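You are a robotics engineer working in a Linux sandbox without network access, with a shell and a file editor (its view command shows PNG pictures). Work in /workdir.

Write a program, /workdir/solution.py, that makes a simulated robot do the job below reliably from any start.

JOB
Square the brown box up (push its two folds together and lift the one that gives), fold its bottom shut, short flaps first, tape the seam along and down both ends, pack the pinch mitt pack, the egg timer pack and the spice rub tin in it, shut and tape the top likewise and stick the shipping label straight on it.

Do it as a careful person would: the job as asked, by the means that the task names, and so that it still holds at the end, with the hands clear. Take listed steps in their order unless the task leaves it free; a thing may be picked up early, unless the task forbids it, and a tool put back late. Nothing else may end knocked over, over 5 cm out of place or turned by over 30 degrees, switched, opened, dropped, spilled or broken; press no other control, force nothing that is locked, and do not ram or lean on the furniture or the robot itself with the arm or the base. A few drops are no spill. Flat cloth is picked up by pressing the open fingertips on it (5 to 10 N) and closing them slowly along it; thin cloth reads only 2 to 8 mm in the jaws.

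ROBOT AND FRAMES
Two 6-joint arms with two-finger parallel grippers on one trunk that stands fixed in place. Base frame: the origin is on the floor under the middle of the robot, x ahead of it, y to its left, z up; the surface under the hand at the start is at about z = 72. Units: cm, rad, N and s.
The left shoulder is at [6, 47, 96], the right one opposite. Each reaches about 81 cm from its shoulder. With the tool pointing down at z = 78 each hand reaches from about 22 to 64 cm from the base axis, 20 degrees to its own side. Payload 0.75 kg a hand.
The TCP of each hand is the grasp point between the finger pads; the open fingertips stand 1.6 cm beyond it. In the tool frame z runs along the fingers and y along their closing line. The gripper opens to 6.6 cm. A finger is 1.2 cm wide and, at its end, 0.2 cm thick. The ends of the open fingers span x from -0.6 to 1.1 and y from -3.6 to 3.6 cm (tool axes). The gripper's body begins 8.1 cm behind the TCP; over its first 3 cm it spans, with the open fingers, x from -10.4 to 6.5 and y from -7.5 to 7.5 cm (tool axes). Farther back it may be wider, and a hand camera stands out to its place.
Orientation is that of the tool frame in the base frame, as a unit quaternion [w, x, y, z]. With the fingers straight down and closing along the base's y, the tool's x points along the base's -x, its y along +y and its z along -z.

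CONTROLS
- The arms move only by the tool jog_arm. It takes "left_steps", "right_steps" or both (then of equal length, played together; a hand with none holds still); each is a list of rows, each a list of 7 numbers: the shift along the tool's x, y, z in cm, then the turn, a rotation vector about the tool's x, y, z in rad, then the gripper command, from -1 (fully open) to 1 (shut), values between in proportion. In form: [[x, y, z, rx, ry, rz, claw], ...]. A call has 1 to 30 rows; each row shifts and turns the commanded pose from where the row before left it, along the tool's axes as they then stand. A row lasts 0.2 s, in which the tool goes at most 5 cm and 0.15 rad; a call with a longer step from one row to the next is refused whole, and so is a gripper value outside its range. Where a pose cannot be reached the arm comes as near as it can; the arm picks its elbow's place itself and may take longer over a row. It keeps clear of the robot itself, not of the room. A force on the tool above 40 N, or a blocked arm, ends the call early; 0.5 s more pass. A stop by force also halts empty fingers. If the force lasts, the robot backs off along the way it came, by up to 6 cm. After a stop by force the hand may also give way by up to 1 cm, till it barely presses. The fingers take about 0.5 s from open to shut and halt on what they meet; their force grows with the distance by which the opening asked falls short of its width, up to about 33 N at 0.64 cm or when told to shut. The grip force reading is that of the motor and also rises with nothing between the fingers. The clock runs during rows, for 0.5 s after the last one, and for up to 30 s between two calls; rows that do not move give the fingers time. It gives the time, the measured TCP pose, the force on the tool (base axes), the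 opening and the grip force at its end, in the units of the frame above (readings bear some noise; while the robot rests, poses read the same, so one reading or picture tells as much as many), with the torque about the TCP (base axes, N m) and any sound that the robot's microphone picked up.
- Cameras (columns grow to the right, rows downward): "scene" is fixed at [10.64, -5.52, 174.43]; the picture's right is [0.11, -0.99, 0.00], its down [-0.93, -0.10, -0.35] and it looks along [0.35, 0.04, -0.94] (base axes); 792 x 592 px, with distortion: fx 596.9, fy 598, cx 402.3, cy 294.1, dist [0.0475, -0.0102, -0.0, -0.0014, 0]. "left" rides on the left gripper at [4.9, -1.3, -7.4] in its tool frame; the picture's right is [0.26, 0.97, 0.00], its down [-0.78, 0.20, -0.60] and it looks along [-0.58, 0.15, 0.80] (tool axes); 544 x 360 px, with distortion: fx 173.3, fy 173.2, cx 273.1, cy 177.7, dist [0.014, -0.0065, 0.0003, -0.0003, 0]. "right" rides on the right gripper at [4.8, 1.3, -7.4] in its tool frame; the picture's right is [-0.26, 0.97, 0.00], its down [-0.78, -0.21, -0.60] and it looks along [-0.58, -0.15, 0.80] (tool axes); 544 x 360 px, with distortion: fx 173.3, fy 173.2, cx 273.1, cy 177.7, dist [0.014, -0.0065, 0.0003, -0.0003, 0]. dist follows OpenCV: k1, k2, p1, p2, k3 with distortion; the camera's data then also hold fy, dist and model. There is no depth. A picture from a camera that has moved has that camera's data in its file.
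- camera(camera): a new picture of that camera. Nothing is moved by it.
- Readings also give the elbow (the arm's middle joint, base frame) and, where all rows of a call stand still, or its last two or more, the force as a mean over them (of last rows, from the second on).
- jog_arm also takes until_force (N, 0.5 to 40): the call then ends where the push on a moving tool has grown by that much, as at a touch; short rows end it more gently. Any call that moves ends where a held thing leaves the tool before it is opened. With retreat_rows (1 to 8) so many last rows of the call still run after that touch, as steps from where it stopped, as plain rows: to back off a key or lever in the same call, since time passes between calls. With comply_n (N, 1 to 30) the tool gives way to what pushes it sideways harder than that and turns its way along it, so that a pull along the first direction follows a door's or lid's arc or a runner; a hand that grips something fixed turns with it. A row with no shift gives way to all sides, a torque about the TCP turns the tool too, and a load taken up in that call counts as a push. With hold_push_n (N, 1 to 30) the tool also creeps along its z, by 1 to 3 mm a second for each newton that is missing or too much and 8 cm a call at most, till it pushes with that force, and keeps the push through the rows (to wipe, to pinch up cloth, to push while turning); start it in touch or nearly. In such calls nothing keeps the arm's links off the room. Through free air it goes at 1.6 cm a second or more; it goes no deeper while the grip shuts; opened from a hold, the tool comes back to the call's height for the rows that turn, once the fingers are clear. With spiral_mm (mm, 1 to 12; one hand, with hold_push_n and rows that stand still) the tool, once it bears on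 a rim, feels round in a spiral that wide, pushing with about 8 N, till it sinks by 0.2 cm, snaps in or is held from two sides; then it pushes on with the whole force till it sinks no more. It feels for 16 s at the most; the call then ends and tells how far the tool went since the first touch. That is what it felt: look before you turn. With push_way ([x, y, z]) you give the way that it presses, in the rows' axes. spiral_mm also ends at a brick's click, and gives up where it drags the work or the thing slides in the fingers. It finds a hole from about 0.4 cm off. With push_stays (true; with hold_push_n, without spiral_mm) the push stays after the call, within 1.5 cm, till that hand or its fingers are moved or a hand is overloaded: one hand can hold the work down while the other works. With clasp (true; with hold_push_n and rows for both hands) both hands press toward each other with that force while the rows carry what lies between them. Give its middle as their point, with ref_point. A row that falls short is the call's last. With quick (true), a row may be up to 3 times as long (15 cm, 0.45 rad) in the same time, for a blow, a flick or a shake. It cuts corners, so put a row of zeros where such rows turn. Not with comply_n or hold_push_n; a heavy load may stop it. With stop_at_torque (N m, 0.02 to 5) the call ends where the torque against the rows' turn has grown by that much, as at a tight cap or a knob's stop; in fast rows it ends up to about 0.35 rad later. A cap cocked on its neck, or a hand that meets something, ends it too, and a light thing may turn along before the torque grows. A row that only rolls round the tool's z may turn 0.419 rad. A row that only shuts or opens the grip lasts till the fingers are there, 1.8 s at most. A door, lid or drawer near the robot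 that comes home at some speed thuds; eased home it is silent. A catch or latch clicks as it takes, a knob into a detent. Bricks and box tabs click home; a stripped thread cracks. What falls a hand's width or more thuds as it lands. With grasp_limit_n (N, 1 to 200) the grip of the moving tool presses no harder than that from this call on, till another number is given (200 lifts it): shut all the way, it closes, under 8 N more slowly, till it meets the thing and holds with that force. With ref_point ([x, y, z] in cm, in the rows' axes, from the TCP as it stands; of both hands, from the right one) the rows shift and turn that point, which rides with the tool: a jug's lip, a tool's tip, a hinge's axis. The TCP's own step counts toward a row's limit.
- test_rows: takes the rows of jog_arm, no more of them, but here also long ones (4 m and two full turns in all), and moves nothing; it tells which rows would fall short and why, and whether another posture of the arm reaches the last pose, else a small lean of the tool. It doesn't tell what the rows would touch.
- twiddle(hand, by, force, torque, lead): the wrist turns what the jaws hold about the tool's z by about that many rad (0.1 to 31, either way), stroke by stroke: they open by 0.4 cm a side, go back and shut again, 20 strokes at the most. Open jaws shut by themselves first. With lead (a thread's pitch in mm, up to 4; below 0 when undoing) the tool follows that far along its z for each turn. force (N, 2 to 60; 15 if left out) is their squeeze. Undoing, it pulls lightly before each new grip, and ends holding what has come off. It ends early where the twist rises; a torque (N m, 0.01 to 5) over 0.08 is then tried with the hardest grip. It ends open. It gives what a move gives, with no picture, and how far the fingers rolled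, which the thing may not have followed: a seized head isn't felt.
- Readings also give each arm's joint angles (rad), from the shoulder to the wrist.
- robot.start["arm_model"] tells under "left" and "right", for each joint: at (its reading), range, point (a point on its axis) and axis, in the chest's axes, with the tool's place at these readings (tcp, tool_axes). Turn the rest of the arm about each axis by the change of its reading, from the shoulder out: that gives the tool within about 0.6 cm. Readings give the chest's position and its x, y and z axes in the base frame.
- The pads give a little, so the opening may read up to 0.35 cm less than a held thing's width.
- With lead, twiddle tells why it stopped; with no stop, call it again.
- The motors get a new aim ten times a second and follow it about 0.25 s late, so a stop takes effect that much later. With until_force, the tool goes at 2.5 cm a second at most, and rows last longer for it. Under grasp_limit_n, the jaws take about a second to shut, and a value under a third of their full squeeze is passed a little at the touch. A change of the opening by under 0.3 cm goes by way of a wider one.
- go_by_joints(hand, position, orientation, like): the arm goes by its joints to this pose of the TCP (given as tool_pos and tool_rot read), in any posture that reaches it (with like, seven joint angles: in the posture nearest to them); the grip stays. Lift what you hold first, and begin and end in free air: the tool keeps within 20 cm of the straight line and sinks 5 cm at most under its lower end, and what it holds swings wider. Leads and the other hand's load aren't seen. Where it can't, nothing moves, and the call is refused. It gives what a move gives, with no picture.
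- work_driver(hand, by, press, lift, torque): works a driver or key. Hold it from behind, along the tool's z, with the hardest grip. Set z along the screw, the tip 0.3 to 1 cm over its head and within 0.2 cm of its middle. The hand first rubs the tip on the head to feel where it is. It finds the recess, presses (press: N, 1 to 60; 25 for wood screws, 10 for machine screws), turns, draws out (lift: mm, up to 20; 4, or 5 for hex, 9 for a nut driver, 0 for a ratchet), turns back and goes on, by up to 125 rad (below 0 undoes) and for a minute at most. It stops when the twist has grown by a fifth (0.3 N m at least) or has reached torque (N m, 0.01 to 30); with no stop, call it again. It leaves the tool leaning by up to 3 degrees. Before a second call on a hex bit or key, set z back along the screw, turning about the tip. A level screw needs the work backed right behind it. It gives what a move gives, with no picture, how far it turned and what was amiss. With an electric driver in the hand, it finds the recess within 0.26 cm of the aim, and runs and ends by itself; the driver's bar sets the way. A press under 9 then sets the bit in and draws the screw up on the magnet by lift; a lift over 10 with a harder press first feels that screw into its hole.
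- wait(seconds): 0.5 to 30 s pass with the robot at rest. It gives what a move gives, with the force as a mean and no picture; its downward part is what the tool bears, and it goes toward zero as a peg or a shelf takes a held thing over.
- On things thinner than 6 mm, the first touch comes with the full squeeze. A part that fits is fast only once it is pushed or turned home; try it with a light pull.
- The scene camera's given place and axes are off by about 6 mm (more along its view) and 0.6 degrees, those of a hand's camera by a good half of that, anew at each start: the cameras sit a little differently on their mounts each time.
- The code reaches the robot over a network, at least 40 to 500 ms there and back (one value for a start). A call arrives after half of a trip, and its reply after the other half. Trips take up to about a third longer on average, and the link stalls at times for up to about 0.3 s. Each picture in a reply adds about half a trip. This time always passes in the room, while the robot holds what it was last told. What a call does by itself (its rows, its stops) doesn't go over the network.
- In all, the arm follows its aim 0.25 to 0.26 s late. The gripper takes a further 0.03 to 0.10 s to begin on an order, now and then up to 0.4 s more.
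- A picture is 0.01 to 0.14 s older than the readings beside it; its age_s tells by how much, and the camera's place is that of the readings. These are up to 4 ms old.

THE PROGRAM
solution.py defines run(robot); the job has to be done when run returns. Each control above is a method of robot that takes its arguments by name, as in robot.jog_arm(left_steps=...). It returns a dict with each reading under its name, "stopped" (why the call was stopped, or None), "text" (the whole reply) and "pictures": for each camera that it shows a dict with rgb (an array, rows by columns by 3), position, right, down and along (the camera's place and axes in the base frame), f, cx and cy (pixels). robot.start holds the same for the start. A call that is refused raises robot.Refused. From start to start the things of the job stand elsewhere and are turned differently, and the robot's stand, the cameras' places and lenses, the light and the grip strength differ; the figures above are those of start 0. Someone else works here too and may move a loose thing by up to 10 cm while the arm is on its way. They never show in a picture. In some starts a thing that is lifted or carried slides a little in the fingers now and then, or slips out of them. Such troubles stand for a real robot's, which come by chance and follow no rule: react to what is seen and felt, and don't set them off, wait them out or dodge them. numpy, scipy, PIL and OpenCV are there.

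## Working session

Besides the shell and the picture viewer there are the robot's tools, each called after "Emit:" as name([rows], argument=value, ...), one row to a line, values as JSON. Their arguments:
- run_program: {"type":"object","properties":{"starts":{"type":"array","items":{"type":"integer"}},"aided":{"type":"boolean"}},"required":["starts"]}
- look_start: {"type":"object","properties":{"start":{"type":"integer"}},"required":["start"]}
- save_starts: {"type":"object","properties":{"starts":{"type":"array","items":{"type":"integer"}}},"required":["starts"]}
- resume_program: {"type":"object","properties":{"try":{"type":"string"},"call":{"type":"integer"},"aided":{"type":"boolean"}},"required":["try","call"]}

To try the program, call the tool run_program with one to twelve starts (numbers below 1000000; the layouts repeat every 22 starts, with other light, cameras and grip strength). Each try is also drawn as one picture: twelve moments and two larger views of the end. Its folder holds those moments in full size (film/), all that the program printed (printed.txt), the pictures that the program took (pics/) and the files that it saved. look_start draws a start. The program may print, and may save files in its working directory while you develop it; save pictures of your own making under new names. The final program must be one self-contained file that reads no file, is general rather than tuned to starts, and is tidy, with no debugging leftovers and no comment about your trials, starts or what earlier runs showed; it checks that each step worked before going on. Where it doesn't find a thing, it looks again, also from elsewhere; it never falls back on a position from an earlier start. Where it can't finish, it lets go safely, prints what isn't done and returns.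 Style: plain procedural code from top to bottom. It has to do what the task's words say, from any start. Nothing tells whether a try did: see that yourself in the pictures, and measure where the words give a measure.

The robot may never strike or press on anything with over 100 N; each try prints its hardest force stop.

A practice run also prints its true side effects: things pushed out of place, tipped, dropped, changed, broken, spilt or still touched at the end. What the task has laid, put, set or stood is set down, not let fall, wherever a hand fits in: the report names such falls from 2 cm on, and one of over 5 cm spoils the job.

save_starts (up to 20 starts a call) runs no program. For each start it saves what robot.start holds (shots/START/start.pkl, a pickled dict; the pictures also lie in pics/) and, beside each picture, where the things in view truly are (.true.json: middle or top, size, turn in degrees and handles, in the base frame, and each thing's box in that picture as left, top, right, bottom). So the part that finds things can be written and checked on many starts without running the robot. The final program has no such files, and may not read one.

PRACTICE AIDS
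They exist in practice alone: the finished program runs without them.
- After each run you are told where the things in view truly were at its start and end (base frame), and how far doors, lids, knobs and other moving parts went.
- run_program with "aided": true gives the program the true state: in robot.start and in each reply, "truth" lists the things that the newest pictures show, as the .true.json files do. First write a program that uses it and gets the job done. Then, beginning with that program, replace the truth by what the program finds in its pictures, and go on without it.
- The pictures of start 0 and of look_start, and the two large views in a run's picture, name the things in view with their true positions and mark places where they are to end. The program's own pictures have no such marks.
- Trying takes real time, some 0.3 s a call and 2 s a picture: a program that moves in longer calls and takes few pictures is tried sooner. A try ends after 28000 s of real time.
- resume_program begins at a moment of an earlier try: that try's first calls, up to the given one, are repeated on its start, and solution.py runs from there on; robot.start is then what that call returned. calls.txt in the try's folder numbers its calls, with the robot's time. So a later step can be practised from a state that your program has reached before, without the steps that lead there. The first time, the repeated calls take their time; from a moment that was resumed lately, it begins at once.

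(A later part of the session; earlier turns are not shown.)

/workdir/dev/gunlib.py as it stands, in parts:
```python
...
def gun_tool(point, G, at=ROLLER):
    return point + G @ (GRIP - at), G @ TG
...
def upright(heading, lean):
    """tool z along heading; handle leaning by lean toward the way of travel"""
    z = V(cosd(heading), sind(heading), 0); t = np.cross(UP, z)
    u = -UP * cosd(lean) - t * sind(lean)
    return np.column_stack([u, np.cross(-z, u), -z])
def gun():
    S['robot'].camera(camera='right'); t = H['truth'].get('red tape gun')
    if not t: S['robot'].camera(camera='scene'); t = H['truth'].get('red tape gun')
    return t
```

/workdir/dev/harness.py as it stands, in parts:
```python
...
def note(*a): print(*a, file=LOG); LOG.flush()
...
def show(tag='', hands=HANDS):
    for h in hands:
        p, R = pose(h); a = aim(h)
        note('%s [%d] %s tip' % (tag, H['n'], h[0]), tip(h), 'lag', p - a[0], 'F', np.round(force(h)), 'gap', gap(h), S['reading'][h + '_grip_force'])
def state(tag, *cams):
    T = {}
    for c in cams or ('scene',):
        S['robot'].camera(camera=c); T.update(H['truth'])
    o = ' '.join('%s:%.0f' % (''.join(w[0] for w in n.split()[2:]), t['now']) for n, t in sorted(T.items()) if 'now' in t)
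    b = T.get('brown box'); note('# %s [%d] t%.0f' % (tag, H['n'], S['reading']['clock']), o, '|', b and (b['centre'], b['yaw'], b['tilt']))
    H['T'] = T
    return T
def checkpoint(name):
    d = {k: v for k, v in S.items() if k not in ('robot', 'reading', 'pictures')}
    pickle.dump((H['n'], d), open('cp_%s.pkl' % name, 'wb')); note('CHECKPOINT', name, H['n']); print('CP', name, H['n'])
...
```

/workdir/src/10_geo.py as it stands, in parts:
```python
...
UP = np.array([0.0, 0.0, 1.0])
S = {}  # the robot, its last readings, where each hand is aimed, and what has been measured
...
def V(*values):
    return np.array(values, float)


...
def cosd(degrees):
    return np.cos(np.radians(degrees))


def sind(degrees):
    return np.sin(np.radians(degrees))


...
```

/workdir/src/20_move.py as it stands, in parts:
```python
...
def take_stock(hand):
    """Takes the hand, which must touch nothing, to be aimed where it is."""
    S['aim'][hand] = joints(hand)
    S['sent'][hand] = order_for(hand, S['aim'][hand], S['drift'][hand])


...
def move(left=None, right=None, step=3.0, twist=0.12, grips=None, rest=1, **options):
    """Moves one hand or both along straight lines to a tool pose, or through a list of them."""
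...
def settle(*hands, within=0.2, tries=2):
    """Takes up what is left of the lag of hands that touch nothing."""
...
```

```bash
cd /workdir && cat dev/harness.py dev/mk.sh dev/L dev/load.py dev/gunlib.py dev/e10.py dev/e6.py dev/e7.py; cat dev/mont.py; ls runs/021_start3 runs/021_start3/film
```

```text
# ======== development harness ========
import pickle, sys, traceback, time
np.set_printoptions(precision=2, suppress=True, linewidth=170)
LOG = open('log.txt', 'w'); H = dict(n=0, pic=0, truth={})
def note(*a): print(*a, file=LOG); LOG.flush()
class Proxy:
    def __init__(s, r): s.r = r; s.start = r.start; s.Refused = r.Refused
    def __getattr__(s, k):
        def f(**a):
            r = getattr(s.r, k)(**a); H['n'] += 1
            if r.get('truth'): H['truth'] = {t['name']: t for t in r['truth']}
            if k == 'camera':
                H['pic'] = H['n']; H['last'] = r['pictures'][a['camera']]
                pickle.dump((H['last'], H['truth'], {x: y for x, y in S['reading'].items() if x not in ('pictures', 'text')}, S['error'], S.get('scene error')), open('%03d_%s.pkl' % (H['n'], a['camera']), 'wb'))
                cv2.imwrite('%03d_%s.png' % (H['n'], a['camera']), H['last']['rgb'][:, :, ::-1])
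            else:
                x = [l for l in r['text'].split('\n') if not l.startswith(('clock', 'left_', 'right_', 'chest', 'left joints', 'right joints', 'truth', 'stops so'))]
                if x: note('   call', H['n'], [l[:200] for l in x])
            return r
        return f
def show(tag='', hands=HANDS):
    for h in hands:
        p, R = pose(h); a = aim(h)
        note('%s [%d] %s tip' % (tag, H['n'], h[0]), tip(h), 'lag', p - a[0], 'F', np.round(force(h)), 'gap', gap(h), S['reading'][h + '_grip_force'])
def state(tag, *cams):
    T = {}
    for c in cams or ('scene',):
        S['robot'].camera(camera=c); T.update(H['truth'])
    o = ' '.join('%s:%.0f' % (''.join(w[0] for w in n.split()[2:]), t['now']) for n, t in sorted(T.items()) if 'now' in t)
    b = T.get('brown box'); note('# %s [%d] t%.0f' % (tag, H['n'], S['reading']['clock']), o, '|', b and (b['centre'], b['yaw'], b['tilt']))
    H['T'] = T
    return T
def checkpoint(name):
    d = {k: v for k, v in S.items() if k not in ('robot', 'reading', 'pictures')}
    pickle.dump((H['n'], d), open('cp_%s.pkl' % name, 'wb')); note('CHECKPOINT', name, H['n']); print('CP', name, H['n'])
def run(robot):
    begin(Proxy(robot))
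    H['truth'] = {t['name']: t for t in robot.start.get('truth') or []}
    if RESUME:
        H['n'], d = pickle.load(open(RESUME, 'rb')); S.update(d); H['n'] = CALL or H['n']
    try:
        experiment()
    except Exception:
        note(traceback.format_exc()); print(traceback.format_exc()[-600:])
#!/bin/bash
# mk.sh experiment.py [checkpoint.pkl]
cd /workdir; cat src/*.py dev/harness.py $1 > solution.py
if [ -n "$2" ]; then echo "RESUME = '/workdir/$2'" >> solution.py; else echo "RESUME = None" >> solution.py; fi
echo "CALL = ${3:-0}" >> solution.py
python3 -m py_compile solution.py
#!/bin/bash
cd /workdir; R=$(ls -d runs/* | tail -1); echo $R; cut -c1-${1:-170} $R/log.txt
import glob,pickle,json,sys,time
for f in sorted(glob.glob('/workdir/src/*.py')): exec(compile(open(f).read(),f,'exec'))
np.set_printoptions(precision=2, suppress=True, linewidth=170)
def TT(st):
    T={}
    for s in (st,(st+22)%44):
        if s>39: continue
        for c in ('left','right','scene'):
            for t in json.load(open(f'/workdir/shots/{s}/pics/000_{c}.true.json'))['things']: T.setdefault(t['name'],t)
    return T
class FakeRobot: pass
def fake(st):
    r=FakeRobot(); r.start=pickle.load(open(f'/workdir/shots/{st}/start.pkl','rb')); S.clear(); begin(r); return r
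def shot(path):
    pic,T,rd,err,se=pickle.load(open(path,'rb')); S.update(reading=rd,error=err)
    if se is not None: S['scene error']=se
    return prepared(path.split('_')[-1][:-4],pic),T
def rectify(cam,origin,a,b,ar,br,k=30):
    u,v=np.meshgrid(np.arange(ar[0],ar[1],1/k),np.arange(br[1],br[0],-1/k))
    im=cv2.remap(cam['rgb'],*[np.ascontiguousarray(x) for x in np.moveaxis(project(cam,origin+u[...,None]*a+v[...,None]*b).astype(np.float32),-1,0)],cv2.INTER_CUBIC)[:,:,::-1].copy()
    for x in range(int(np.ceil(ar[0])),int(ar[1])+1):
        for y in range(int(np.ceil(br[0])),int(br[1])+1):
            cv2.circle(im,(int((x-ar[0])*k),int((br[1]-y)*k)),2 if x%5==0 and y%5==0 else 1,(255,255,0) if x%5==0 or y%5==0 else (0,200,0),-1)
        if x%5==0: cv2.putText(im,str(x),(int((x-ar[0])*k),12),0,0.45,(255,0,0))
    for y in range(int(np.ceil(br[0])),int(br[1])+1):
        if y%5==0: cv2.putText(im,str(y),(0,int((br[1]-y)*k)),0,0.45,(255,0,0))
    return im
ROLLER, GRIP = V(14.2, -5.2, 0), V(-4.5, -1.7, 0)
TG = np.diag([-1.0, 1, -1])
def gun_tool(point, G, at=ROLLER):
    return point + G @ (GRIP - at), G @ TG
def gun_low(G):
    a = np.linspace(0, 6.3, 24)[:, None]; ring = np.hstack([np.cos(a), np.sin(a), 0 * a])
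    P = np.vstack([ROLLER + 1.2 * ring + V(0, 0, w) for w in (-2.9, 2.6)] + [V(3.6, 0.8, w) + 5.5 * ring for w in (-2.5, 2.5)] + [V(-3.5, v, -2.9)[None] for v in (-2.8, 2)])
    return ((P - GRIP) @ G.T)[:, 2].min()
def roll_over(p, G0):
    way = []
    for r in range(10, 91, 10):
        G = G0 @ turn((1, 0, 0), r) @ turn((0, 0, 1), -np.interp(r, (45, 90), (0, 20)))
        way.append((V(p[0], p[1], TABLE - gun_low(G)) - G0[:, 1] * 3 * r / 90, G @ TG))
    return way
def upright(heading, lean):
    """tool z along heading; handle leaning by lean toward the way of travel"""
    z = V(cosd(heading), sind(heading), 0); t = np.cross(UP, z)
    u = -UP * cosd(lean) - t * sind(lean)
    return np.column_stack([u, np.cross(-z, u), -z])
def gun():
    S['robot'].camera(camera='right'); t = H['truth'].get('red tape gun')
    if not t: S['robot'].camera(camera='scene'); t = H['truth'].get('red tape gun')
    return t
ROLLER, GRIP = V(14.2, -5.2, 0), V(-4.5, -1.7, 0)
TG = np.diag([-1.0, 1, -1])
def gun_tool(point, G, at=ROLLER):
    return point + G @ (GRIP - at), G @ TG
def gun_low(G):
    a = np.linspace(0, 6.3, 24)[:, None]; ring = np.hstack([np.cos(a), np.sin(a), 0 * a])
    P = np.vstack([ROLLER + 1.2 * ring + V(0, 0, w) for w in (-2.9, 2.6)] + [V(3.6, 0.8, w) + 5.5 * ring for w in (-2.5, 2.5)] + [V(-3.5, v, -2.9)[None] for v in (-2.8, 2)])
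    return ((P - GRIP) @ G.T)[:, 2].min()
def roll_over(p, G0):
    way = []
    for r in range(10, 91, 10):
        G = G0 @ turn((1, 0, 0), r) @ turn((0, 0, 1), -np.interp(r, (45, 90), (0, 20)))
        way.append((V(p[0], p[1], TABLE - gun_low(G)) - G0[:, 1] * 3 * r / 90, G @ TG))
    return way
def upright(heading, lean):
    """tool z along heading; handle leaning by lean toward the way of travel"""
    z = V(cosd(heading), sind(heading), 0); t = np.cross(UP, z)
    u = -UP * cosd(lean) - t * sind(lean)
    return np.column_stack([u, np.cross(-z, u), -z])
def gun():
    S['robot'].camera(camera='right'); t = H['truth'].get('red tape gun')
    if not t: S['robot'].camera(camera='scene'); t = H['truth'].get('red tape gun')
    return t
def experiment():
    g = V(42.2, -50.3, 74.9); G0 = rz(np.radians(-7)); p = g + G0 @ V(-4.5, -1.5, -0.3); R = G0 @ TG
    move(right=(p, R), step=1.5); settle('right'); set_grip('right', 0)
    way = roll_over(p, G0)
    for k in (0, 3, 6):
        move(right=way[k:k + 3], step=1, twist=0.08); show('roll', ['right']); note(gun()); state('r')
    p, R = aim('right')
    move(right=(p + UP * 17 + G0[:, 0] * 6, upright(83, 20) @ TG), step=1.5, twist=0.1); show('up', ['right']); note(gun()); state('r')
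    move(right=gun_tool(V(42, -46, 77), upright(10, 25)), step=1.5, twist=0.1); show('there', ['right']); note(gun()); state('r', 'scene', 'right')
    settle('right'); checkpoint('gunup')
    G = upright(10, 25); t = V(-sind(10), cosd(10), 0); o = V(42, -46, 73.2)
    for z in (1, 0.5, 0, -0.5): move(right=gun_tool(o + UP * z, G), step=0.5, rest=2); show('z', ['right']); note(S['reading']['right_wrist_torque'])
    for d in (4, 8, 12): move(right=gun_tool(o - UP * 0.5 + t * d, G), step=0.5); show('go', ['right']); note(S['reading']['right_wrist_torque']); state('r', 'scene', 'right')
    checkpoint('laid')
    move(right=gun_tool(o + UP * 4 + t * 13, G), step=0.5); show('off', ['right']); state('r', 'scene', 'right')
def square_try(o, ex):
    ey = np.cross(UP, ex)
    RL, RR = frame(leaning(ex, 19), np.cross(UP, ex)), frame(leaning(-ex, 27), np.cross(UP, -ex))
    L0 = o - ex * 13.5; R0 = o + ex * 29.5
    travel('right', at_tip(R0 + UP * 6, RR), 3.0); travel('left', at_tip(L0 + UP * 6, RL), 3.0); show('up')
    move(left=at_tip(L0 + UP * 1.5, RL), right=at_tip(R0 + UP * 1.5, RR), step=1.5); settle(*HANDS); show('low')
    move(left=at_tip(L0 - UP * 0.1, RL), right=at_tip(R0 - UP * 0.0, RR), step=0.4, rest=2); show('touch')
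    zl, zr = [UP * (tip(h)[2] - TABLE + d) for h, d in zip(HANDS, (0.25, 0.4))]
    move(left=at_tip(L0 + zl, RL), right=at_tip(R0 + zr, RR), step=0.4, rest=2); show('hover')
    move(left=at_tip(o - ex * 12.4 + zl, RL), right=at_tip(o + ex * 28.2 + zr, RR), step=0.5); show('push'); state('push', 'scene', 'left', 'right')
    for d in (1, 2, 3):
        move(right=at_tip(o + ex * (28.2 - d) + zr + UP * (d - 1) * 0.7, RR), step=0.3); show('push%d' % d); state('push')
    hinge = o + ex * 12 + UP * 0.4
    move(right=at_tip(hinge + 14.5 * (ex * cosd(20) + UP * sind(20)), RR), step=0.5); show('20'); state('20')
    for a0, a1 in ((20, 40), (40, 70), (70, 85), (85, 100)):
        move(right=[at_tip(hinge + 15.6 * (ex * cosd(a) + UP * sind(a)), RR) for a in np.arange(a0 + 5, a1 + 1, 5)], step=0.7); show('arc%d' % a1)
        state('arc%d' % a1)
        if a1 == 40:
            checkpoint('a40')
            move(left=at_tip(o - ex * 12.6 + zl + UP * 0.3, frame(leaning(ex, 50), np.cross(UP, ex)))); show('lean'); state('lean')
    checkpoint('open')
    move(right=shifted(aim('right'), ex * 3), step=1); state('back3')
    move(right=shifted(aim('right'), ex * 3), step=1); state('back6')
    move(right=shifted(aim('right'), ex * 8 + UP * 6), step=1); state('back')
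    S['robot'].wait(seconds=10); state('wait')
def experiment():
    square_try(V(*S['flat'][:2], TABLE), rz(S['flat'][2])[:, 0])
def experiment():
    o, ex = V(*S['flat'][:2], TABLE), rz(S['flat'][2])[:, 0]; ey = np.cross(UP, ex)
    RR = aim('right')[1]; hinge = o + ex * 11.4 + UP * 0.4
    def arc(a0, a1, r=15.8, R=None):
        move(right=[at_tip(hinge + r * (ex * cosd(a) + UP * sind(a)), RR if R is None else R) for a in np.linspace(a0, a1, int(abs(a1 - a0) / 5) + 1)], step=0.8); show('arc%d' % a1, ['right']); state('arc%d' % a1)
    state('a', 'scene', 'right')
    move(left=[shifted(aim('left'), -ex * 3 + UP * 5), shifted(aim('left'), -ex * 18 + UP * 10)], step=1.5); state('left away')
    arc(100, 120, 15.6); arc(120, 135, 15.6); arc(135, 150, 15.6); state('b', 'scene', 'right')
    arc(150, 120, 16.2); arc(120, 90, 16.6); arc(90, 60, 17.5); arc(60, 40, 17.5); S['reading'] = S['robot'].wait(seconds=10); state('free')
import cv2,sys,numpy as np
# usage: mont.py cols scale files...
cols=int(sys.argv[1]); sc=float(sys.argv[2])
import glob,os
if os.path.exists('/workdir/view/v.png'): os.remove('/workdir/view/v.png')
fs=[g+('@'+a.split('@')[1] if '@' in a else '') for a in sys.argv[3:] for g in sorted(glob.glob(a.split('@')[0]))]
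ims=[]
for f in fs:
    crop=None
    if '@' in f: f,c=f.split('@'); crop=list(map(int,c.split(',')))
    im=cv2.imread(f)
    if crop: im=im[crop[1]:crop[3],crop[0]:crop[2]]
    im=cv2.resize(im,None,fx=sc,fy=sc,interpolation=cv2.INTER_CUBIC if sc>1 else cv2.INTER_AREA)
    cv2.putText(im,f.split('/')[-1][:-4],(3,12),0,0.45,(0,255,255),1); ims.append(im)
H=max(i.shape[0] for i in ims);W=max(i.shape[1] for i in ims)
rows=(len(ims)+cols-1)//cols
o=np.zeros((rows*H,cols*W,3),np.uint8)
for k,i in enumerate(ims): o[k//cols*H:k//cols*H+i.shape[0],k%cols*W:k%cols*W+i.shape[1]]=i
cv2.imwrite('/workdir/view/v.png',o)
runs/021_start3:
100_right.pkl
100_right.png
101_scene.pkl
101_scene.png
103_right.pkl
103_right.png
104_scene.pkl
104_scene.png
106_right.pkl
106_right.png
107_scene.pkl
107_scene.png
109_right.pkl
109_right.png
110_scene.pkl
110_scene.png
calls.txt
film
film.png
log.txt
pics
printed.txt
solution.py

runs/021_start3/film:
00_181s.png
01_181s.png
02_190s.png
03_190s.png
04_193s.png
05_193s.png
06_197s.png
07_197s.png
08_202s.png
09_202s.png
10_202s.png
11_202s.png
```

```bash
cd /workdir && dev/L; cat runs/021_start3/calls.txt | tail -18 | cut -c1-150; python3 dev/mont.py 2 1 runs/021_start3/110_scene.png runs/021_start3/film/11_202s.png
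```

```text
runs/021_start3
roll [99] r tip [ 37.46 -51.36  75.24] lag [ 0.19  0.05 -0.24] F [-5.  3.  1.] gap 2.16 24.1
{'name': 'red tape gun', 'centre': [42.1, -51.8, 77.7], 'size': [30.7, 12.5, 5.8], 'yaw': -7.0, 'tilt': 29, 'foot_top_z': [71.7, 83.7], 'handles': [[32.6, -52.2, 77.1]]}
# r [101] t189 bbf:0 btf:-0 bw:89 fbf:1 ftf:0 lbf:0 ltf:1 lw:91 rbf:-0 rw:91 | ([40.6, -6.5, 72.2], -76.0, 0)
roll [102] r tip [ 37.42 -51.66  78.29] lag [ 0.21  0.15 -0.3 ] F [-7.  6.  2.] gap 2.18 24.1
{'name': 'red tape gun', 'centre': [42.1, -53.7, 80.1], 'size': [30.7, 12.5, 5.8], 'yaw': -9.0, 'tilt': 59, 'foot_top_z': [71.3, 89.0], 'handles': [[32.6, -53.1, 79.9]]}
# r [104] t193 bbf:0 btf:-0 bw:89 fbf:1 ftf:0 lbf:0 ltf:1 lw:91 rbf:-0 rw:91 | ([40.6, -6.5, 72.2], -76.0, 0)
roll [105] r tip [ 37.49 -52.6   82.76] lag [ 0.35 -0.   -0.18] F [-5.  6.  4.] gap 2.18 23.9
{'name': 'red tape gun', 'centre': [42.1, -55.5, 82.7], 'size': [30.7, 12.5, 5.8], 'yaw': -6.0, 'tilt': 89, 'foot_top_z': [71.6, 93.8], 'handles': [[32.8, -54.6, 84.3]]}
# r [107] t196 bbf:0 btf:-0 bw:89 fbf:1 ftf:0 lbf:0 ltf:1 lw:91 rbf:-0 rw:91 | ([40.6, -6.5, 72.2], -76.0, 0)
up [108] r tip [ 43.33 -53.3   99.36] lag [ 0.08  0.05 -0.75] F [  0.   0. -13.] gap 2.18 24.0
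{'name': 'red tape gun', 'centre': [46.0, -56.1, 95.4], 'size': [30.7, 12.5, 5.8], 'yaw': -4.0, 'tilt': 91, 'foot_top_z': [78.8, 111.9], 'handles': [[41.5, -55.8, 103.7]]
# r [110] t201 bbf:0 btf:-0 bw:89 fbf:1 ftf:0 lbf:0 ltf:1 lw:91 rw:91 | ([40.6, -6.5, 72.2], -76.0, 0)
Traceback (most recent call last):
  File "solution.py", line 766, in run
    experiment()
    ~~~~~~~~~~^^
  File "solution.py", line 800, in experiment
    move(right=gun_tool(V(42, -46, 77), upright(10, 25)), step=1.5, twist=0.1); show('there', ['right']); note(gun()); state('r', 'scene', 'right')
    ~~~~^^^^^^^^^^^^^^^^^^^^^^^^^^^^^^^^^^^^^^^^^^^^^^^^^^^^^^^^^^^^^^^^^^^^^^
  File "solution.py", line 301, in move
    raise Trouble('the %s hand cannot follow its way' % hand)
<run_path>.Trouble: the right hand cannot follow its way

93 179.9 s jog_arm
94 181.2 s jog_arm
95 180.9 s camera
96 182.7 s jog_arm
97 183.9 s jog_arm
98 186.1 s jog_arm
99 188.9 s jog_arm
100 189.2 s camera
101 189.6 s camera
102 192.6 s jog_arm
103 192.9 s camera
104 193.4 s camera
105 196.4 s jog_arm
106 196.7 s camera
107 197.1 s camera
108 200.9 s jog_arm
109 201.2 s camera
110 201.7 s camera
```

View /workdir/view/v.png

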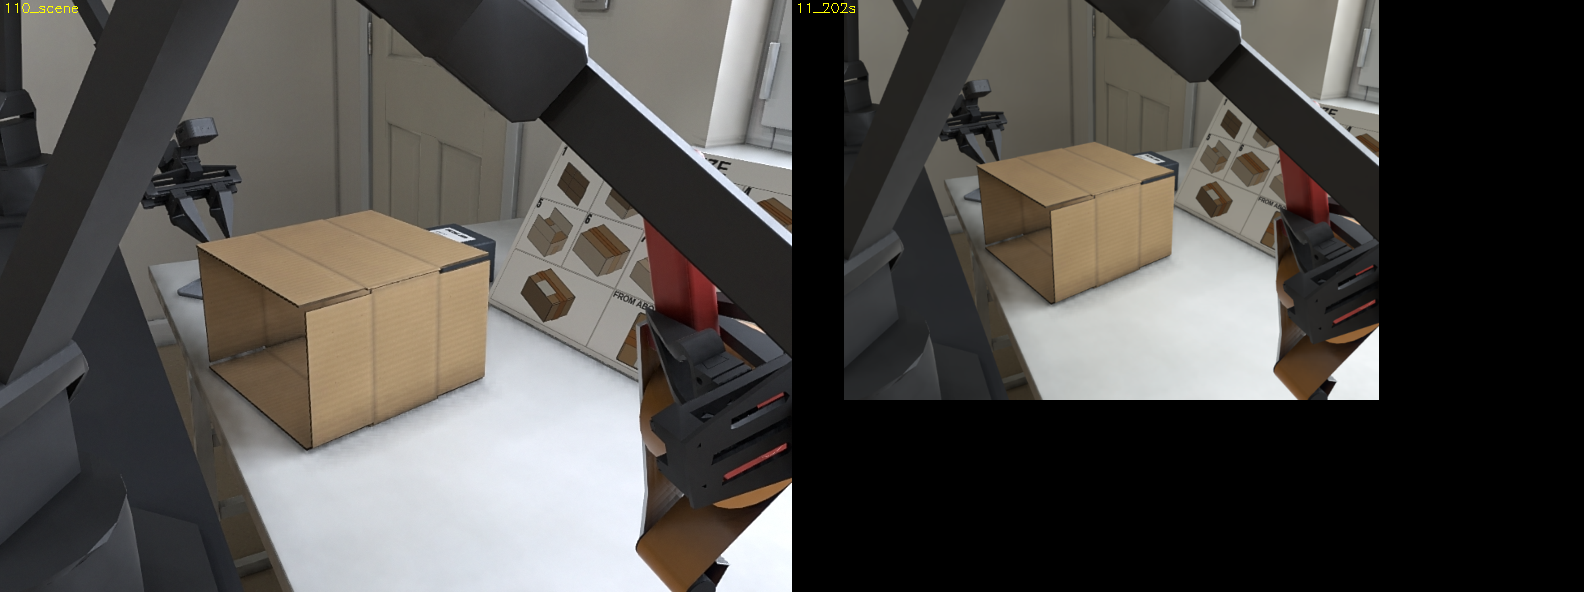

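```bash
cd /workdir && cat > dev/x.py <<'E'
def experiment():
    take_stock('right'); S['grip']['right'] = 0
    G = upright(83, 25); t = V(-sind(83), cosd(83), 0); o = V(56, -40, 73.2)
    move(right=gun_tool(o + UP * 4, G), step=1.5); settle('right'); show('there', ['right']); state('r', 'scene', 'right')
    for z in (1, 0.5, 0, -0.5, -1): move(right=gun_tool(o + UP * z, G), step=0.5, rest=2); show('z', ['right']); note(S['reading']['right_wrist_torque'])
    state('r', 'scene', 'right')
    for d in (4, 8, 12): move(right=gun_tool(o - UP * 1 + t * d, G), step=0.5); show('go', ['right']); note(S['reading']['right_wrist_torque']); state('r', 'scene', 'right')
    checkpoint('laid')
    move(right=gun_tool(o + UP * 4 + t * 13, G), step=0.5); show('off', ['right']); state('r', 'scene', 'right')
    note(gun()); note([k for k in S['reading']], H['truth'].keys())
E
cat dev/gunlib.py dev/x.py > dev/e11.py; dev/mk.sh dev/e11.py runs/019_start3/cp_atgun.pkl 110
```

```text
(no output)
```

Emit:
resume_program(try="021_start3", call=108, aided=true)

```text
start 3: the program ran to its end; ended at 231 s after 24 calls; force stops 0; side effects: parcel gun is still touched; picture: runs/022_start3/film.png
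truly, at the start (base frame, cm): brown box middle [39.9, -10.8, 72.2], turned -73.0 degrees; pinch mitt pack middle [47.4, 15.0, 74.4], turned 37.0 degrees; brown box inside top [35.6, -12.2, 80.3], turned -73.0 degrees; egg timer pack middle [41.5, 21.8, 74.2], turned 41.0 degrees; spice rub tin middle [35.5, 28.8, 74.4], turned 41.0 degrees; shipping label middle [66.6, 18.4, 79.5], turned -83.0 degrees; brown box left bottom flap middle [30.3, -9.6, 72.8], turned to 0.0 degrees (shut 90.0, open 0.0); prize tray middle [41.5, 21.8, 72.4], turned 41.0 degrees; brown box left wall middle [38.7, -7.0, 72.8], turned to 2.0 degrees (shut 90.0, open 0.0); brown box front bottom flap middle [31.2, -13.6, 72.2], turned to 0.0 degrees (shut 90.0, open 0.0); brown box left top flap middle [47.0, -4.4, 72.8], turned to 0.0 degrees (shut 90.0, open 0.0); brown box front top flap middle [48.6, -8.1, 72.2], turned to 0.0 degrees (shut 90.0, open 0.0); brown box back bottom flap middle [35.9, -28.8, 73.1], turned to 0.0 degrees (shut 90.0, open 0.0); brown box back wall middle [44.7, -26.1, 73.1], turned to 178.0 degrees (shut 90.0, open 0.0); brown box back top flap middle [53.4, -23.4, 73.1], turned to 0.0 degrees (shut 90.0, open 0.0); brown box right bottom flap middle [37.5, -32.5, 72.5], turned to -0.0 degrees (shut 90.0, open 0.0)
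truly, at the end (base frame, cm): brown box middle [40.6, -6.5, 72.2], turned -76.0 degrees; pinch mitt pack middle [47.5, 17.2, 74.4], turned 39.0 degrees; egg timer pack middle [41.4, 23.8, 74.2], turned 42.0 degrees; shipping label middle [66.6, 18.4, 79.5], turned -83.0 degrees; red tape gun middle [41.9, -39.0, 91.9], turned -5.0 degrees; brown box left wall middle [37.7, 5.5, 80.4], turned to 91.4 degrees (shut 90.0, open 0.0); brown box left bottom flap middle [29.2, 3.5, 80.4], turned to 0.0 degrees (shut 90.0, open 0.0); prize tray middle [41.4, 23.9, 72.4], turned 43.0 degrees; brown box left top flap middle [46.3, 7.5, 80.4], turned to 1.3 degrees (shut 90.0, open 0.0); brown box right bottom flap middle [34.9, -20.2, 80.4], turned to -0.0 degrees (shut 90.0, open 0.0); brown box right wall middle [43.4, -18.2, 80.4], turned to 91.4 degrees (shut 90.0, open 0.0); brown box back wall middle [40.5, -6.1, 88.5], turned to 88.6 degrees (shut 90.0, open 0.0); brown box back bottom flap middle [31.7, -8.3, 88.5], turned to 0.0 degrees (shut 90.0, open 0.0); brown box right top flap middle [51.9, -16.1, 80.4], turned to -0.0 degrees (shut 90.0, open 0.0); brown box back top flap middle [49.4, -4.0, 88.6], turned to -0.3 degrees (shut 90.0, open 0.0); brown box front bottom flap middle [31.8, -8.7, 72.2], turned to 0.9 degrees (shut 90.0, open 0.0)
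truly, parts that move: brown box left bottom flap turns from 90 (shut) to 0 (open) degrees: 0 at the start, 0 to 0 on the way, 0 at the end; brown box left wall turns from 90 (shut) to 0 (open) degrees: 2 at the start, 2 to 91.4 on the way, 91.4 at the end; brown box front bottom flap turns from 90 (shut) to 0 (open) degrees: 0 at the start, 0 to 0.9 on the way, 0.9 at the end; brown box left top flap turns from 90 (shut) to 0 (open) degrees: 0 at the start, 0 to 1.3 on the way, 1.3 at the end; brown box front top flap turns from 90 (shut) to 0 (open) degrees: 0 at the start, 0 to 0 on the way, 0 at the end; brown box back bottom flap turns from 90 (shut) to 0 (open) degrees: 0 at the start, 0 to 0 on the way, 0 at the end; brown box back wall turns from 90 (shut) to 0 (open) degrees: 178 at the start, 88.6 to 178 on the way, 88.6 at the end; brown box back top flap turns from 90 (shut) to 0 (open) degrees: 0 at the start, -0.3 to 0 on the way, -0.3 at the end
CP laid 130
```

```bash
cd /workdir && dev/L 250
```

```text
runs/022_start3
there [112] r tip [ 51.43 -37.91  95.91] lag [ 0.03 -0.09  0.06] F [ 3. -2.  1.] gap 2.17 23.4
# r [114] t206 bbf:0 btf:-0 bw:89 fbf:1 lbf:0 ltf:1 lw:91 rbf:-0 rtf:-0 rw:91 | ([40.6, -6.5, 72.2], -76.0, 0)
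z [115] r tip [ 51.44 -37.93  92.86] lag [ 0.03 -0.11  0.  ] F [-12.   3.   2.] gap 2.17 23.8
[0.37, 0.16, 0.11]
z [116] r tip [ 51.54 -37.94  92.31] lag [ 0.13 -0.12 -0.04] F [-12.   3.   2.] gap 2.17 24.2
[0.38, 0.18, 0.12]
z [117] r tip [ 51.55 -37.95  91.88] lag [ 0.14 -0.13  0.02] F [-12.   3.   2.] gap 2.17 24.1
[0.4, 0.18, 0.1]
z [118] r tip [ 51.63 -37.97  91.63] lag [ 0.23 -0.15  0.28] F [-12.   3.   5.] gap 2.17 24.1
[-0.12, 0.12, 0.1]
z [119] r tip [ 51.84 -38.02  91.47] lag [ 0.44 -0.2   0.61] F [-11.   3.   8.] gap 2.21 23.8
[-0.56, -0.01, -0.17]
# r [121] t215 bbf:0 btf:-0 bw:89 fbf:1 lbf:0 ltf:1 lw:91 rbf:-0 rtf:-0 rw:91 | ([40.6, -6.5, 72.2], -76.0, 0)
go [122] r tip [ 47.98 -37.4   91.38] lag [ 0.55 -0.06  0.52] F [13. -3. -6.] gap 2.15 24.3
[0.24, -0.25, 0.12]
# r [124] t218 bbf:0 btf:-0 bw:89 fbf:1 lbf:0 ltf:1 lw:91 rbf:-0 rtf:-0 rw:91 | ([40.6, -6.5, 72.2], -76.0, 0)
go [125] r tip [ 44.12 -36.85  91.26] lag [ 0.67 -0.01  0.4 ] F [ 9. -2. -5.] gap 2.18 24.2
[0.25, -0.37, 0.16]
# r [127] t222 bbf:0 btf:-0 bw:89 fbf:1 lbf:0 ltf:1 lw:91 rbf:-0 rtf:-0 rw:91 | ([40.6, -6.5, 72.2], -76.0, 0)
go [128] r tip [ 40.24 -36.1   91.23] lag [0.75 0.26 0.37] F [10. -3. -4.] gap 2.18 24.4
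[0.23, -0.37, 0.12]
# r [130] t225 bbf:0 btf:-0 bw:89 fbf:1 lbf:0 ltf:1 lw:91 rbf:-0 rtf:-0 rw:91 | ([40.6, -6.5, 72.2], -76.0, 0)
CHECKPOINT laid 130
off [131] r tip [ 38.67 -36.1   95.38] lag [ 0.18  0.14 -0.49] F [  9.  -2. -14.] gap 2.18 23.5
# r [133] t229 bbf:0 btf:-0 bw:89 fbf:1 lbf:0 ltf:1 lw:91 rbf:-0 rtf:-0 rw:91 | ([40.6, -6.5, 72.2], -76.0, 0)
{'name': 'red tape gun', 'centre': [41.9, -39.0, 91.9], 'size': [30.7, 12.5, 5.8], 'yaw': -5.0, 'tilt': 90, 'foot_top_z': [75.3, 108.4], 'handles': [[36.4, -38.5, 99.6]]}
['stopped', 'text', 'clock', 'left_tool_pos', 'left_tool_rot', 'left_ft_force', 'left_wrist_torque', 'left_finger_gap', 'left_grip_force', 'left_joint angles', 'left_elbow', 'right_tool_pos', 'right_tool_rot', 'right_ft_force', 'right_wrist_torque', 
```

```bash
cd /workdir && python3 dev/mont.py 3 0.8 runs/022_start3/1{14,21,30,33}_right.png runs/022_start3/1{20,29,32}_scene.png; ls runs/022_start3
```

```text
113_scene.pkl
113_scene.png
114_right.pkl
114_right.png
120_scene.pkl
120_scene.png
121_right.pkl
121_right.png
123_scene.pkl
123_scene.png
124_right.pkl
124_right.png
126_scene.pkl
126_scene.png
127_right.pkl
127_right.png
129_scene.pkl
129_scene.png
130_right.pkl
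130_right.png
132_scene.pkl
132_scene.png
133_right.pkl
133_right.png
134_right.pkl
134_right.png
calls.txt
cp_laid.pkl
film
film.png
log.txt
pics
printed.txt
solution.py
```

View /workdir/view/v.png

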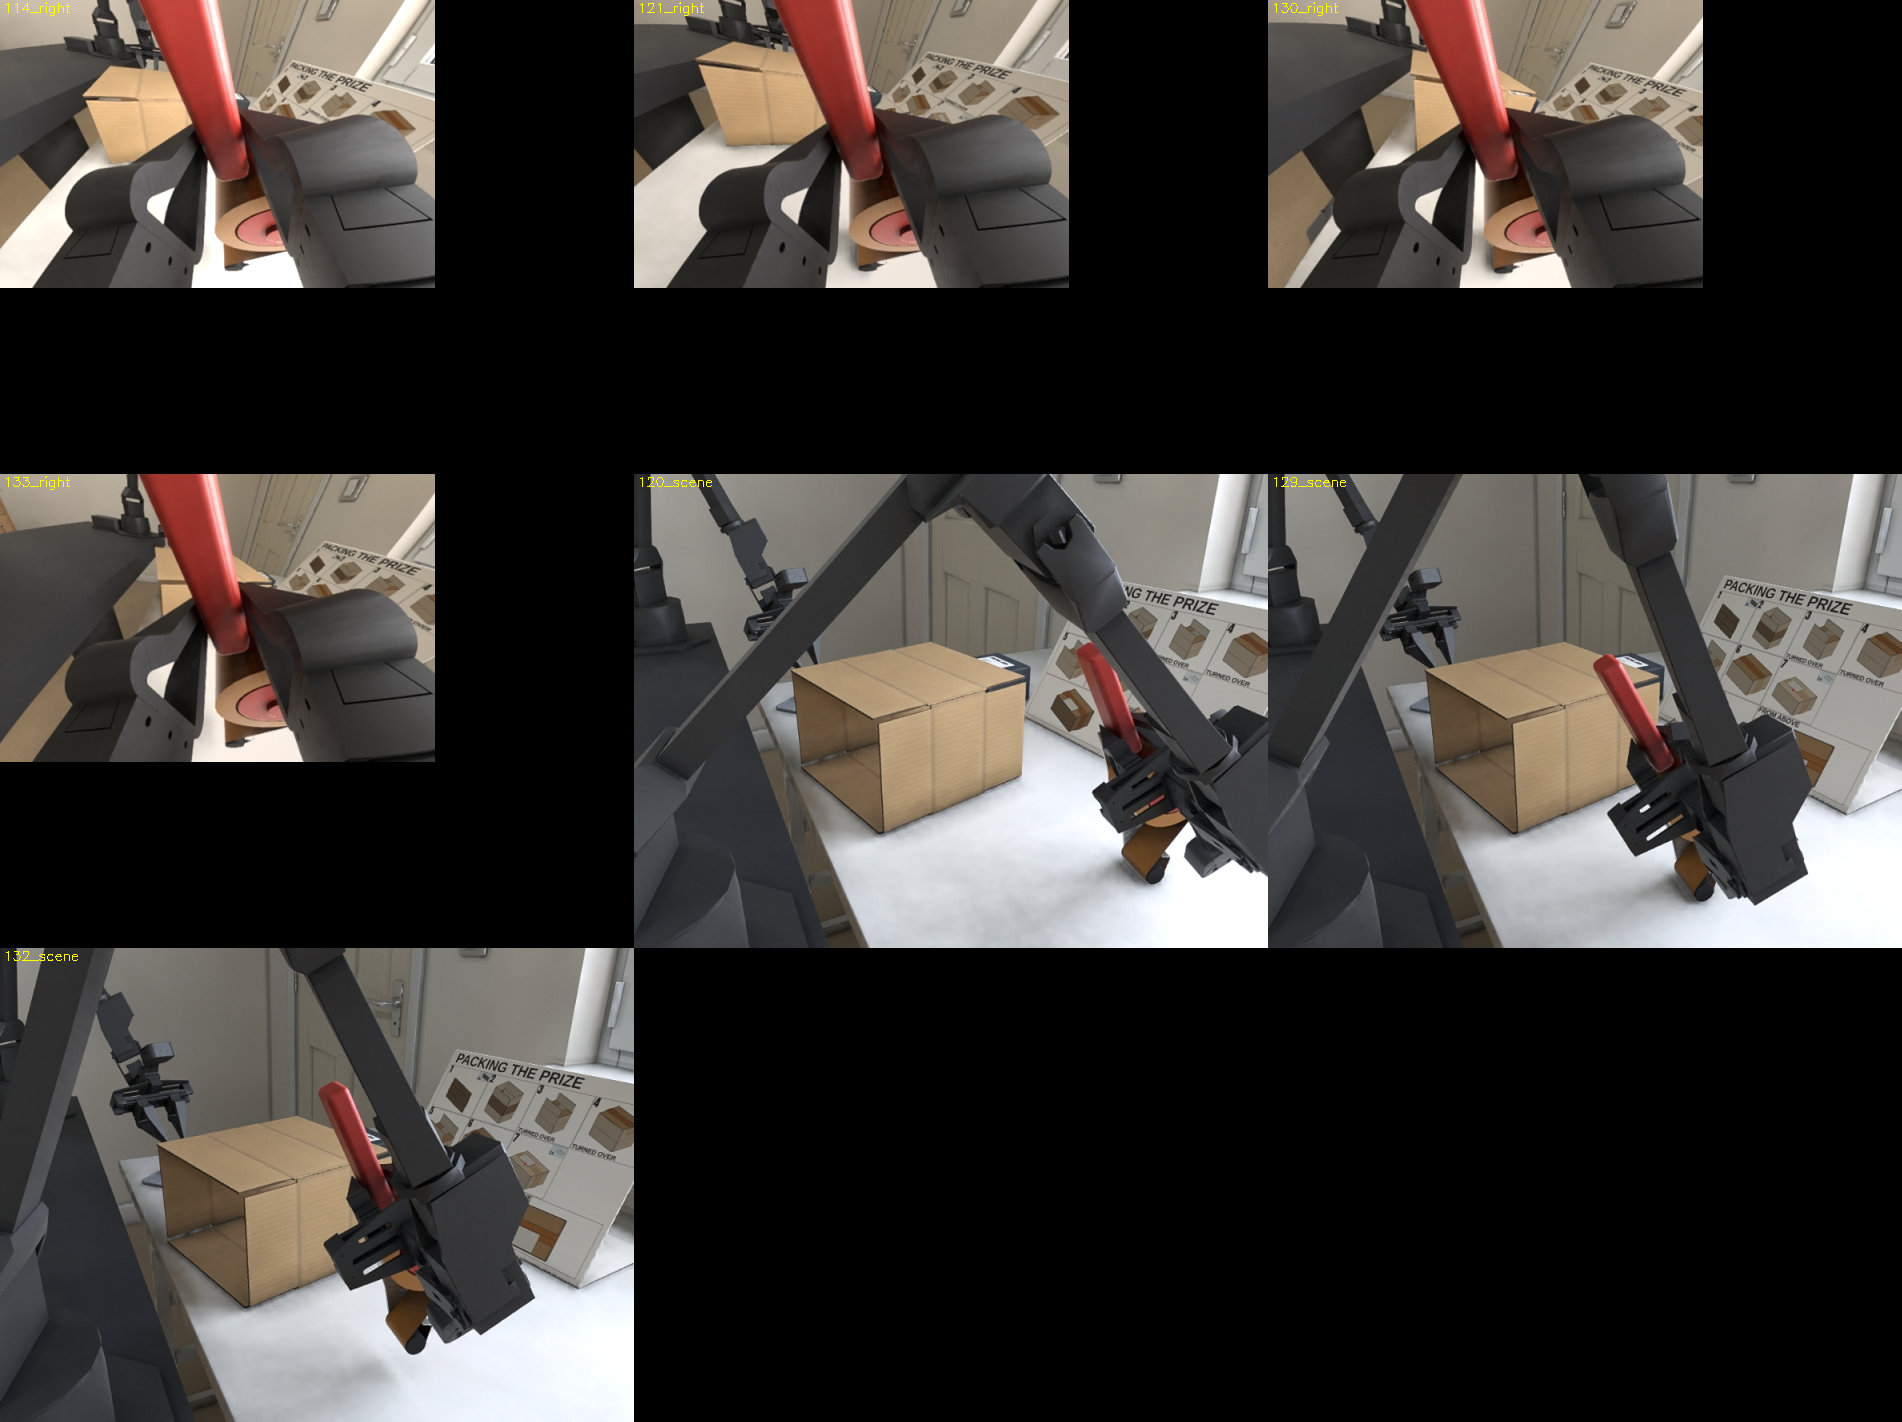

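```bash
cd /workdir && cat > dev/x.py <<'E'
def experiment():
    take_stock('right'); S['grip']['right'] = 0
    G = upright(90, 25); t = V(-1, 0, 0); o = V(46.5, -14, 88.7 + 1.2)
    move(right=[gun_tool(V(48, -40, 94), G), gun_tool(o + UP * 4, G)], step=2); settle('right'); show('there', ['right'])
    for z in (1, 0, -0.5, -1): move(right=gun_tool(o + UP * z, G), step=0.5, rest=2); show('z', ['right']); note(S['reading']['right_wrist_torque'])
    state('r', 'scene')
    for d in (3, 6, 9): move(right=gun_tool(o - UP * 1 + t * d, G), step=0.5); show('go', ['right']); note(S['reading']['right_wrist_torque']); state('r', 'scene')
    checkpoint('laid')
    move(right=gun_tool(o + UP * 3 + t * 10, G), step=0.5); show('off', ['right']); state('r', 'scene', 'right')
    note(gun()); note(H['truth'].keys())
E
cat dev/gunlib.py dev/x.py > dev/e11.py; dev/mk.sh dev/e11.py runs/019_start3/cp_atgun.pkl 108
```

```text
(no output)
```

Emit:
resume_program(try="021_start3", call=108, aided=true)

```text
start 3: the program ran to its end; ended at 228 s after 17 calls; force stops 0; side effects: parcel gun is still touched; picture: runs/023_start3/film.png
truly, at the start (base frame, cm): brown box middle [39.9, -10.8, 72.2], turned -73.0 degrees; pinch mitt pack middle [47.4, 15.0, 74.4], turned 37.0 degrees; brown box inside top [35.6, -12.2, 80.3], turned -73.0 degrees; egg timer pack middle [41.5, 21.8, 74.2], turned 41.0 degrees; spice rub tin middle [35.5, 28.8, 74.4], turned 41.0 degrees; shipping label middle [66.6, 18.4, 79.5], turned -83.0 degrees; brown box left bottom flap middle [30.3, -9.6, 72.8], turned to 0.0 degrees (shut 90.0, open 0.0); prize tray middle [41.5, 21.8, 72.4], turned 41.0 degrees; brown box left wall middle [38.7, -7.0, 72.8], turned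 to 2.0 degrees (shut 90.0, open 0.0); brown box front bottom flap middle [31.2, -13.6, 72.2], turned to 0.0 degrees (shut 90.0, open 0.0); brown box left top flap middle [47.0, -4.4, 72.8], turned to 0.0 degrees (shut 90.0, open 0.0); brown box front top flap middle [48.6, -8.1, 72.2], turned to 0.0 degrees (shut 90.0, open 0.0); brown box back bottom flap middle [35.9, -28.8, 73.1], turned to 0.0 degrees (shut 90.0, open 0.0); brown box back wall middle [44.7, -26.1, 73.1], turned to 178.0 degrees (shut 90.0, open 0.0); brown box back top flap middle [53.4, -23.4, 73.1], turned to 0.0 degrees (shut 90.0, open 0.0); brown box right bottom flap middle [37.5, -32.5, 72.5], turned to -0.0 degrees (shut 90.0, open 0.0)
truly, at the end (base frame, cm): brown box middle [40.6, -6.5, 72.2], turned -76.0 degrees; pinch mitt pack middle [47.5, 17.2, 74.4], turned 39.0 degrees; egg timer pack middle [41.4, 23.8, 74.2], turned 42.0 degrees; shipping label middle [66.6, 18.4, 79.5], turned -83.0 degrees; red tape gun middle [35.5, -14.6, 107.8], turned 3.0 degrees; brown box left wall middle [37.7, 5.5, 80.4], turned to 91.6 degrees (shut 90.0, open 0.0); brown box left bottom flap middle [29.2, 3.5, 80.4], turned to 0.0 degrees (shut 90.0, open 0.0); prize tray middle [41.4, 23.9, 72.4], turned 43.0 degrees; brown box left top flap middle [46.2, 7.5, 80.4], turned to 1.2 degrees (shut 90.0, open 0.0); brown box back bottom flap middle [31.6, -8.2, 88.5], turned to 0.0 degrees (shut 90.0, open 0.0); brown box back wall middle [40.5, -6.1, 88.5], turned to 88.4 degrees (shut 90.0, open 0.0); brown box back top flap middle [49.4, -4.0, 88.6], turned to -0.3 degrees (shut 90.0, open 0.0); brown box front bottom flap middle [31.7, -8.7, 72.2], turned to 0.9 degrees (shut 90.0, open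 0.0); brown box right bottom flap middle [34.9, -20.2, 80.4], turned to -0.0 degrees (shut 90.0, open 0.0); brown box front top flap middle [49.5, -4.4, 72.2], turned to 0.0 degrees (shut 90.0, open 0.0); brown box right wall middle [43.4, -18.2, 80.4], turned to 91.6 degrees (shut 90.0, open 0.0)
truly, parts that move: brown box left bottom flap turns from 90 (shut) to 0 (open) degrees: 0 at the start, 0 to 0 on the way, 0 at the end; brown box left wall turns from 90 (shut) to 0 (open) degrees: 2 at the start, 2 to 91.6 on the way, 91.6 at the end; brown box front bottom flap turns from 90 (shut) to 0 (open) degrees: 0 at the start, 0 to 0.9 on the way, 0.9 at the end; brown box left top flap turns from 90 (shut) to 0 (open) degrees: 0 at the start, 0 to 1.3 on the way, 1.2 at the end; brown box front top flap turns from 90 (shut) to 0 (open) degrees: 0 at the start, 0 to 0 on the way, 0 at the end; brown box back bottom flap turns from 90 (shut) to 0 (open) degrees: 0 at the start, 0 to 0 on the way, 0 at the end; brown box back wall turns from 90 (shut) to 0 (open) degrees: 178 at the start, 88.4 to 178 on the way, 88.4 at the end; brown box back top flap turns from 90 (shut) to 0 (open) degrees: 0 at the start, -0.3 to 0 on the way, -0.3 at the end
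CP laid 121
```

```bash
cd /workdir && dev/L 250; python3 dev/mont.py 3 1 "runs/023_start3/*_scene.png@150,50,650,450"
```

```text
runs/023_start3
there [110] r tip [ 41.73 -12.43 112.63] lag [ 0.07 -0.03  0.07] F [3. 1. 1.] gap 2.17 23.4
z [111] r tip [ 41.76 -12.42 109.75] lag [ 0.09 -0.02  0.2 ] F [1. 0. 1.] gap 2.17 24.1
[-0.35, 0.19, -0.21]
z [112] r tip [ 41.87 -12.34 108.78] lag [0.21 0.06 0.23] F [1. 1. 1.] gap 2.17 23.7
[-0.31, 0.22, -0.16]
z [113] r tip [ 41.82 -12.33 108.39] lag [0.16 0.07 0.34] F [2. 1. 1.] gap 2.17 23.9
[-0.25, 0.18, -0.1]
z [114] r tip [ 41.84 -12.37 108.29] lag [0.18 0.03 0.73] F [1. 1. 4.] gap 2.17 23.8
[-0.4, 0.04, -0.21]
# r [115] t215 bbf:0 btf:-0 bw:89 fbf:1 lbf:0 ltf:1 lw:91 rbf:-0 rtf:-0 rw:91 | ([40.6, -6.5, 72.2], -76.0, 0)
go [116] r tip [ 38.91 -12.49 108.21] lag [ 0.26 -0.08  0.64] F [14.  3. -4.] gap 2.17 23.8
[0.08, -0.09, 0.4]
# r [117] t218 bbf:0 btf:-0 bw:89 fbf:1 lbf:0 ltf:1 lw:91 rbf:-0 rtf:-0 rw:91 | ([40.6, -6.5, 72.2], -76.0, 0)
go [118] r tip [ 36.01 -12.41 108.15] lag [ 0.36 -0.    0.57] F [12.  4. -2.] gap 2.17 23.5
[0.08, -0.14, 0.37]
# r [119] t220 bbf:0 btf:-0 bw:89 fbf:1 lbf:0 ltf:1 lw:91 rbf:-0 rtf:-0 rw:91 | ([40.6, -6.5, 72.2], -76.0, 0)
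go [120] r tip [ 33.09 -12.47 108.15] lag [ 0.43 -0.07  0.57] F [11.  3. -2.] gap 2.17 23.7
[0.07, -0.17, 0.38]
# r [121] t223 bbf:0 btf:-0 bw:88 fbf:1 ftf:0 lbf:0 ltf:1 lw:92 rbf:-0 rw:92 | ([40.6, -6.5, 72.2], -76.0, 0)
CHECKPOINT laid 121
off [122] r tip [ 31.97 -12.25 111.22] lag [ 0.3   0.15 -0.34] F [  1.   0. -13.] gap 2.17 24.1
# r [124] t226 bbf:0 btf:-0 bw:88 fbf:1 ftf:0 lbf:0 ltf:1 lw:92 rbf:-0 rw:92 | ([40.6, -6.5, 72.2], -76.0, 0)
{'name': 'red tape gun', 'centre': [35.5, -14.6, 107.8], 'size': [30.7, 12.5, 5.8], 'yaw': 3.0, 'tilt': 91, 'foot_top_z': [91.2, 124.4], 'handles': [[30.1, -14.8, 115.6]]}
dict_keys(['brown box', 'pinch mitt pack', 'egg timer pack', 'shipping label', 'red tape gun', 'brown box left wall', 'brown box left bottom flap', 'prize tray', 'brown box left top flap', 'brown box back bottom flap', 'brown box back wall', 'brown b
```

View /workdir/view/v.png

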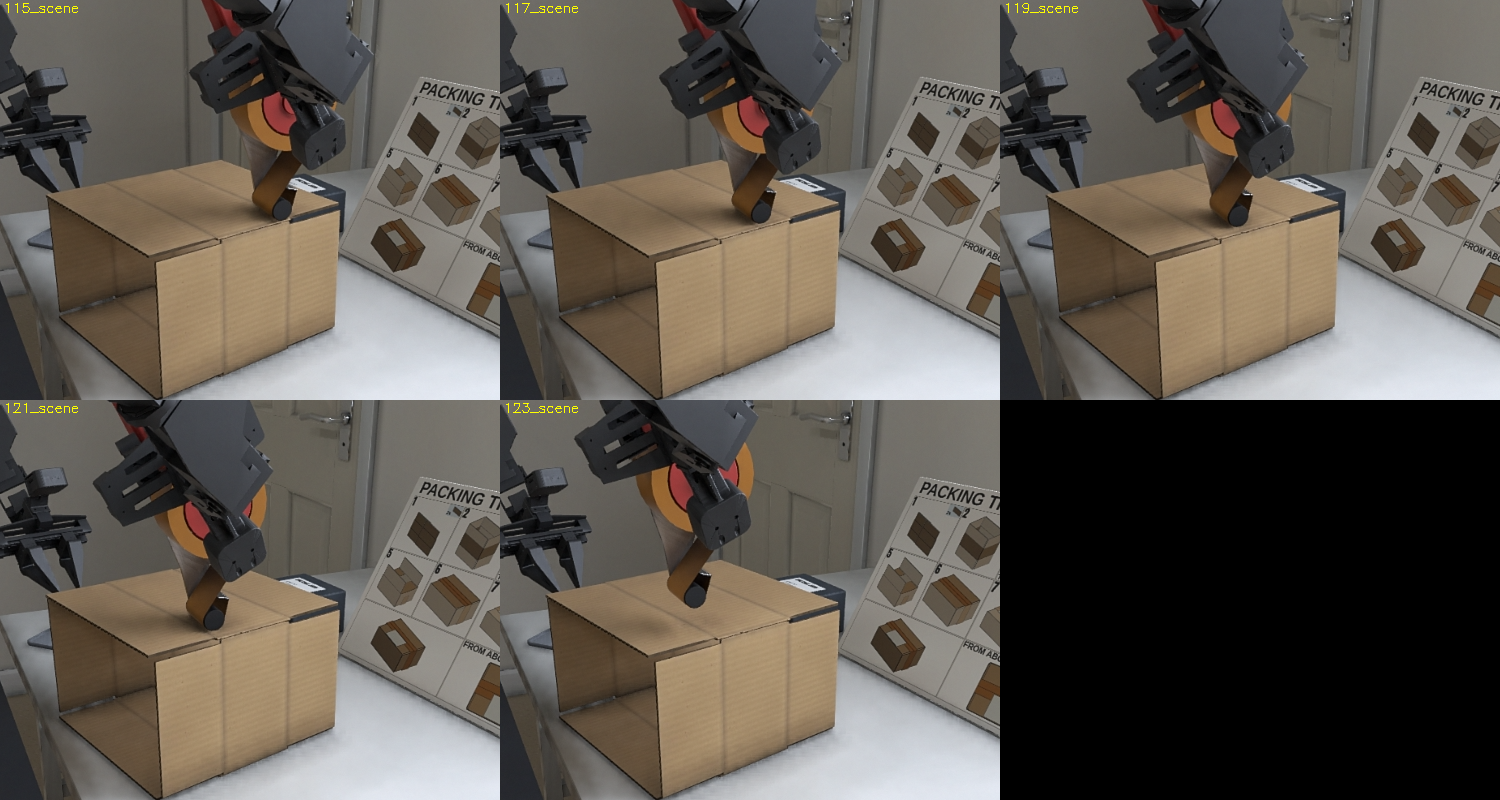

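```bash
cd /workdir && cat > dev/x.py <<'E'
def experiment():
    take_stock('right'); S['grip']['right'] = 0
    G = upright(90, 25); t = V(-1, 0, 0); o = V(46.5, -14, 88.7 + 1.2)
    move(right=[gun_tool(V(48, -40, 94), G), gun_tool(o + UP * 4, G)], step=2); settle('right')
    for lean in (25, 50, -5):
        G = upright(90, lean)
        move(right=gun_tool(o + UP * 2, G), step=1.5)
        move(right=gun_tool(o - UP * 2.2, G), step=0.5, rest=6); show('z', ['right']); note(S['reading']['right_wrist_torque'])
        move(right=gun_tool(o - UP * 2.2 + t * 8, G), step=0.5); show('go', ['right']); note(S['reading']['right_wrist_torque']); state('r', 'scene')
        move(right=gun_tool(o + UP * 3 + t * 10, G), step=0.5); show('off', ['right']); state('r', 'scene')
E
cat dev/gunlib.py dev/x.py > dev/e11.py; dev/mk.sh dev/e11.py runs/019_start3/cp_atgun.pkl 108
```

```text
(no output)
```

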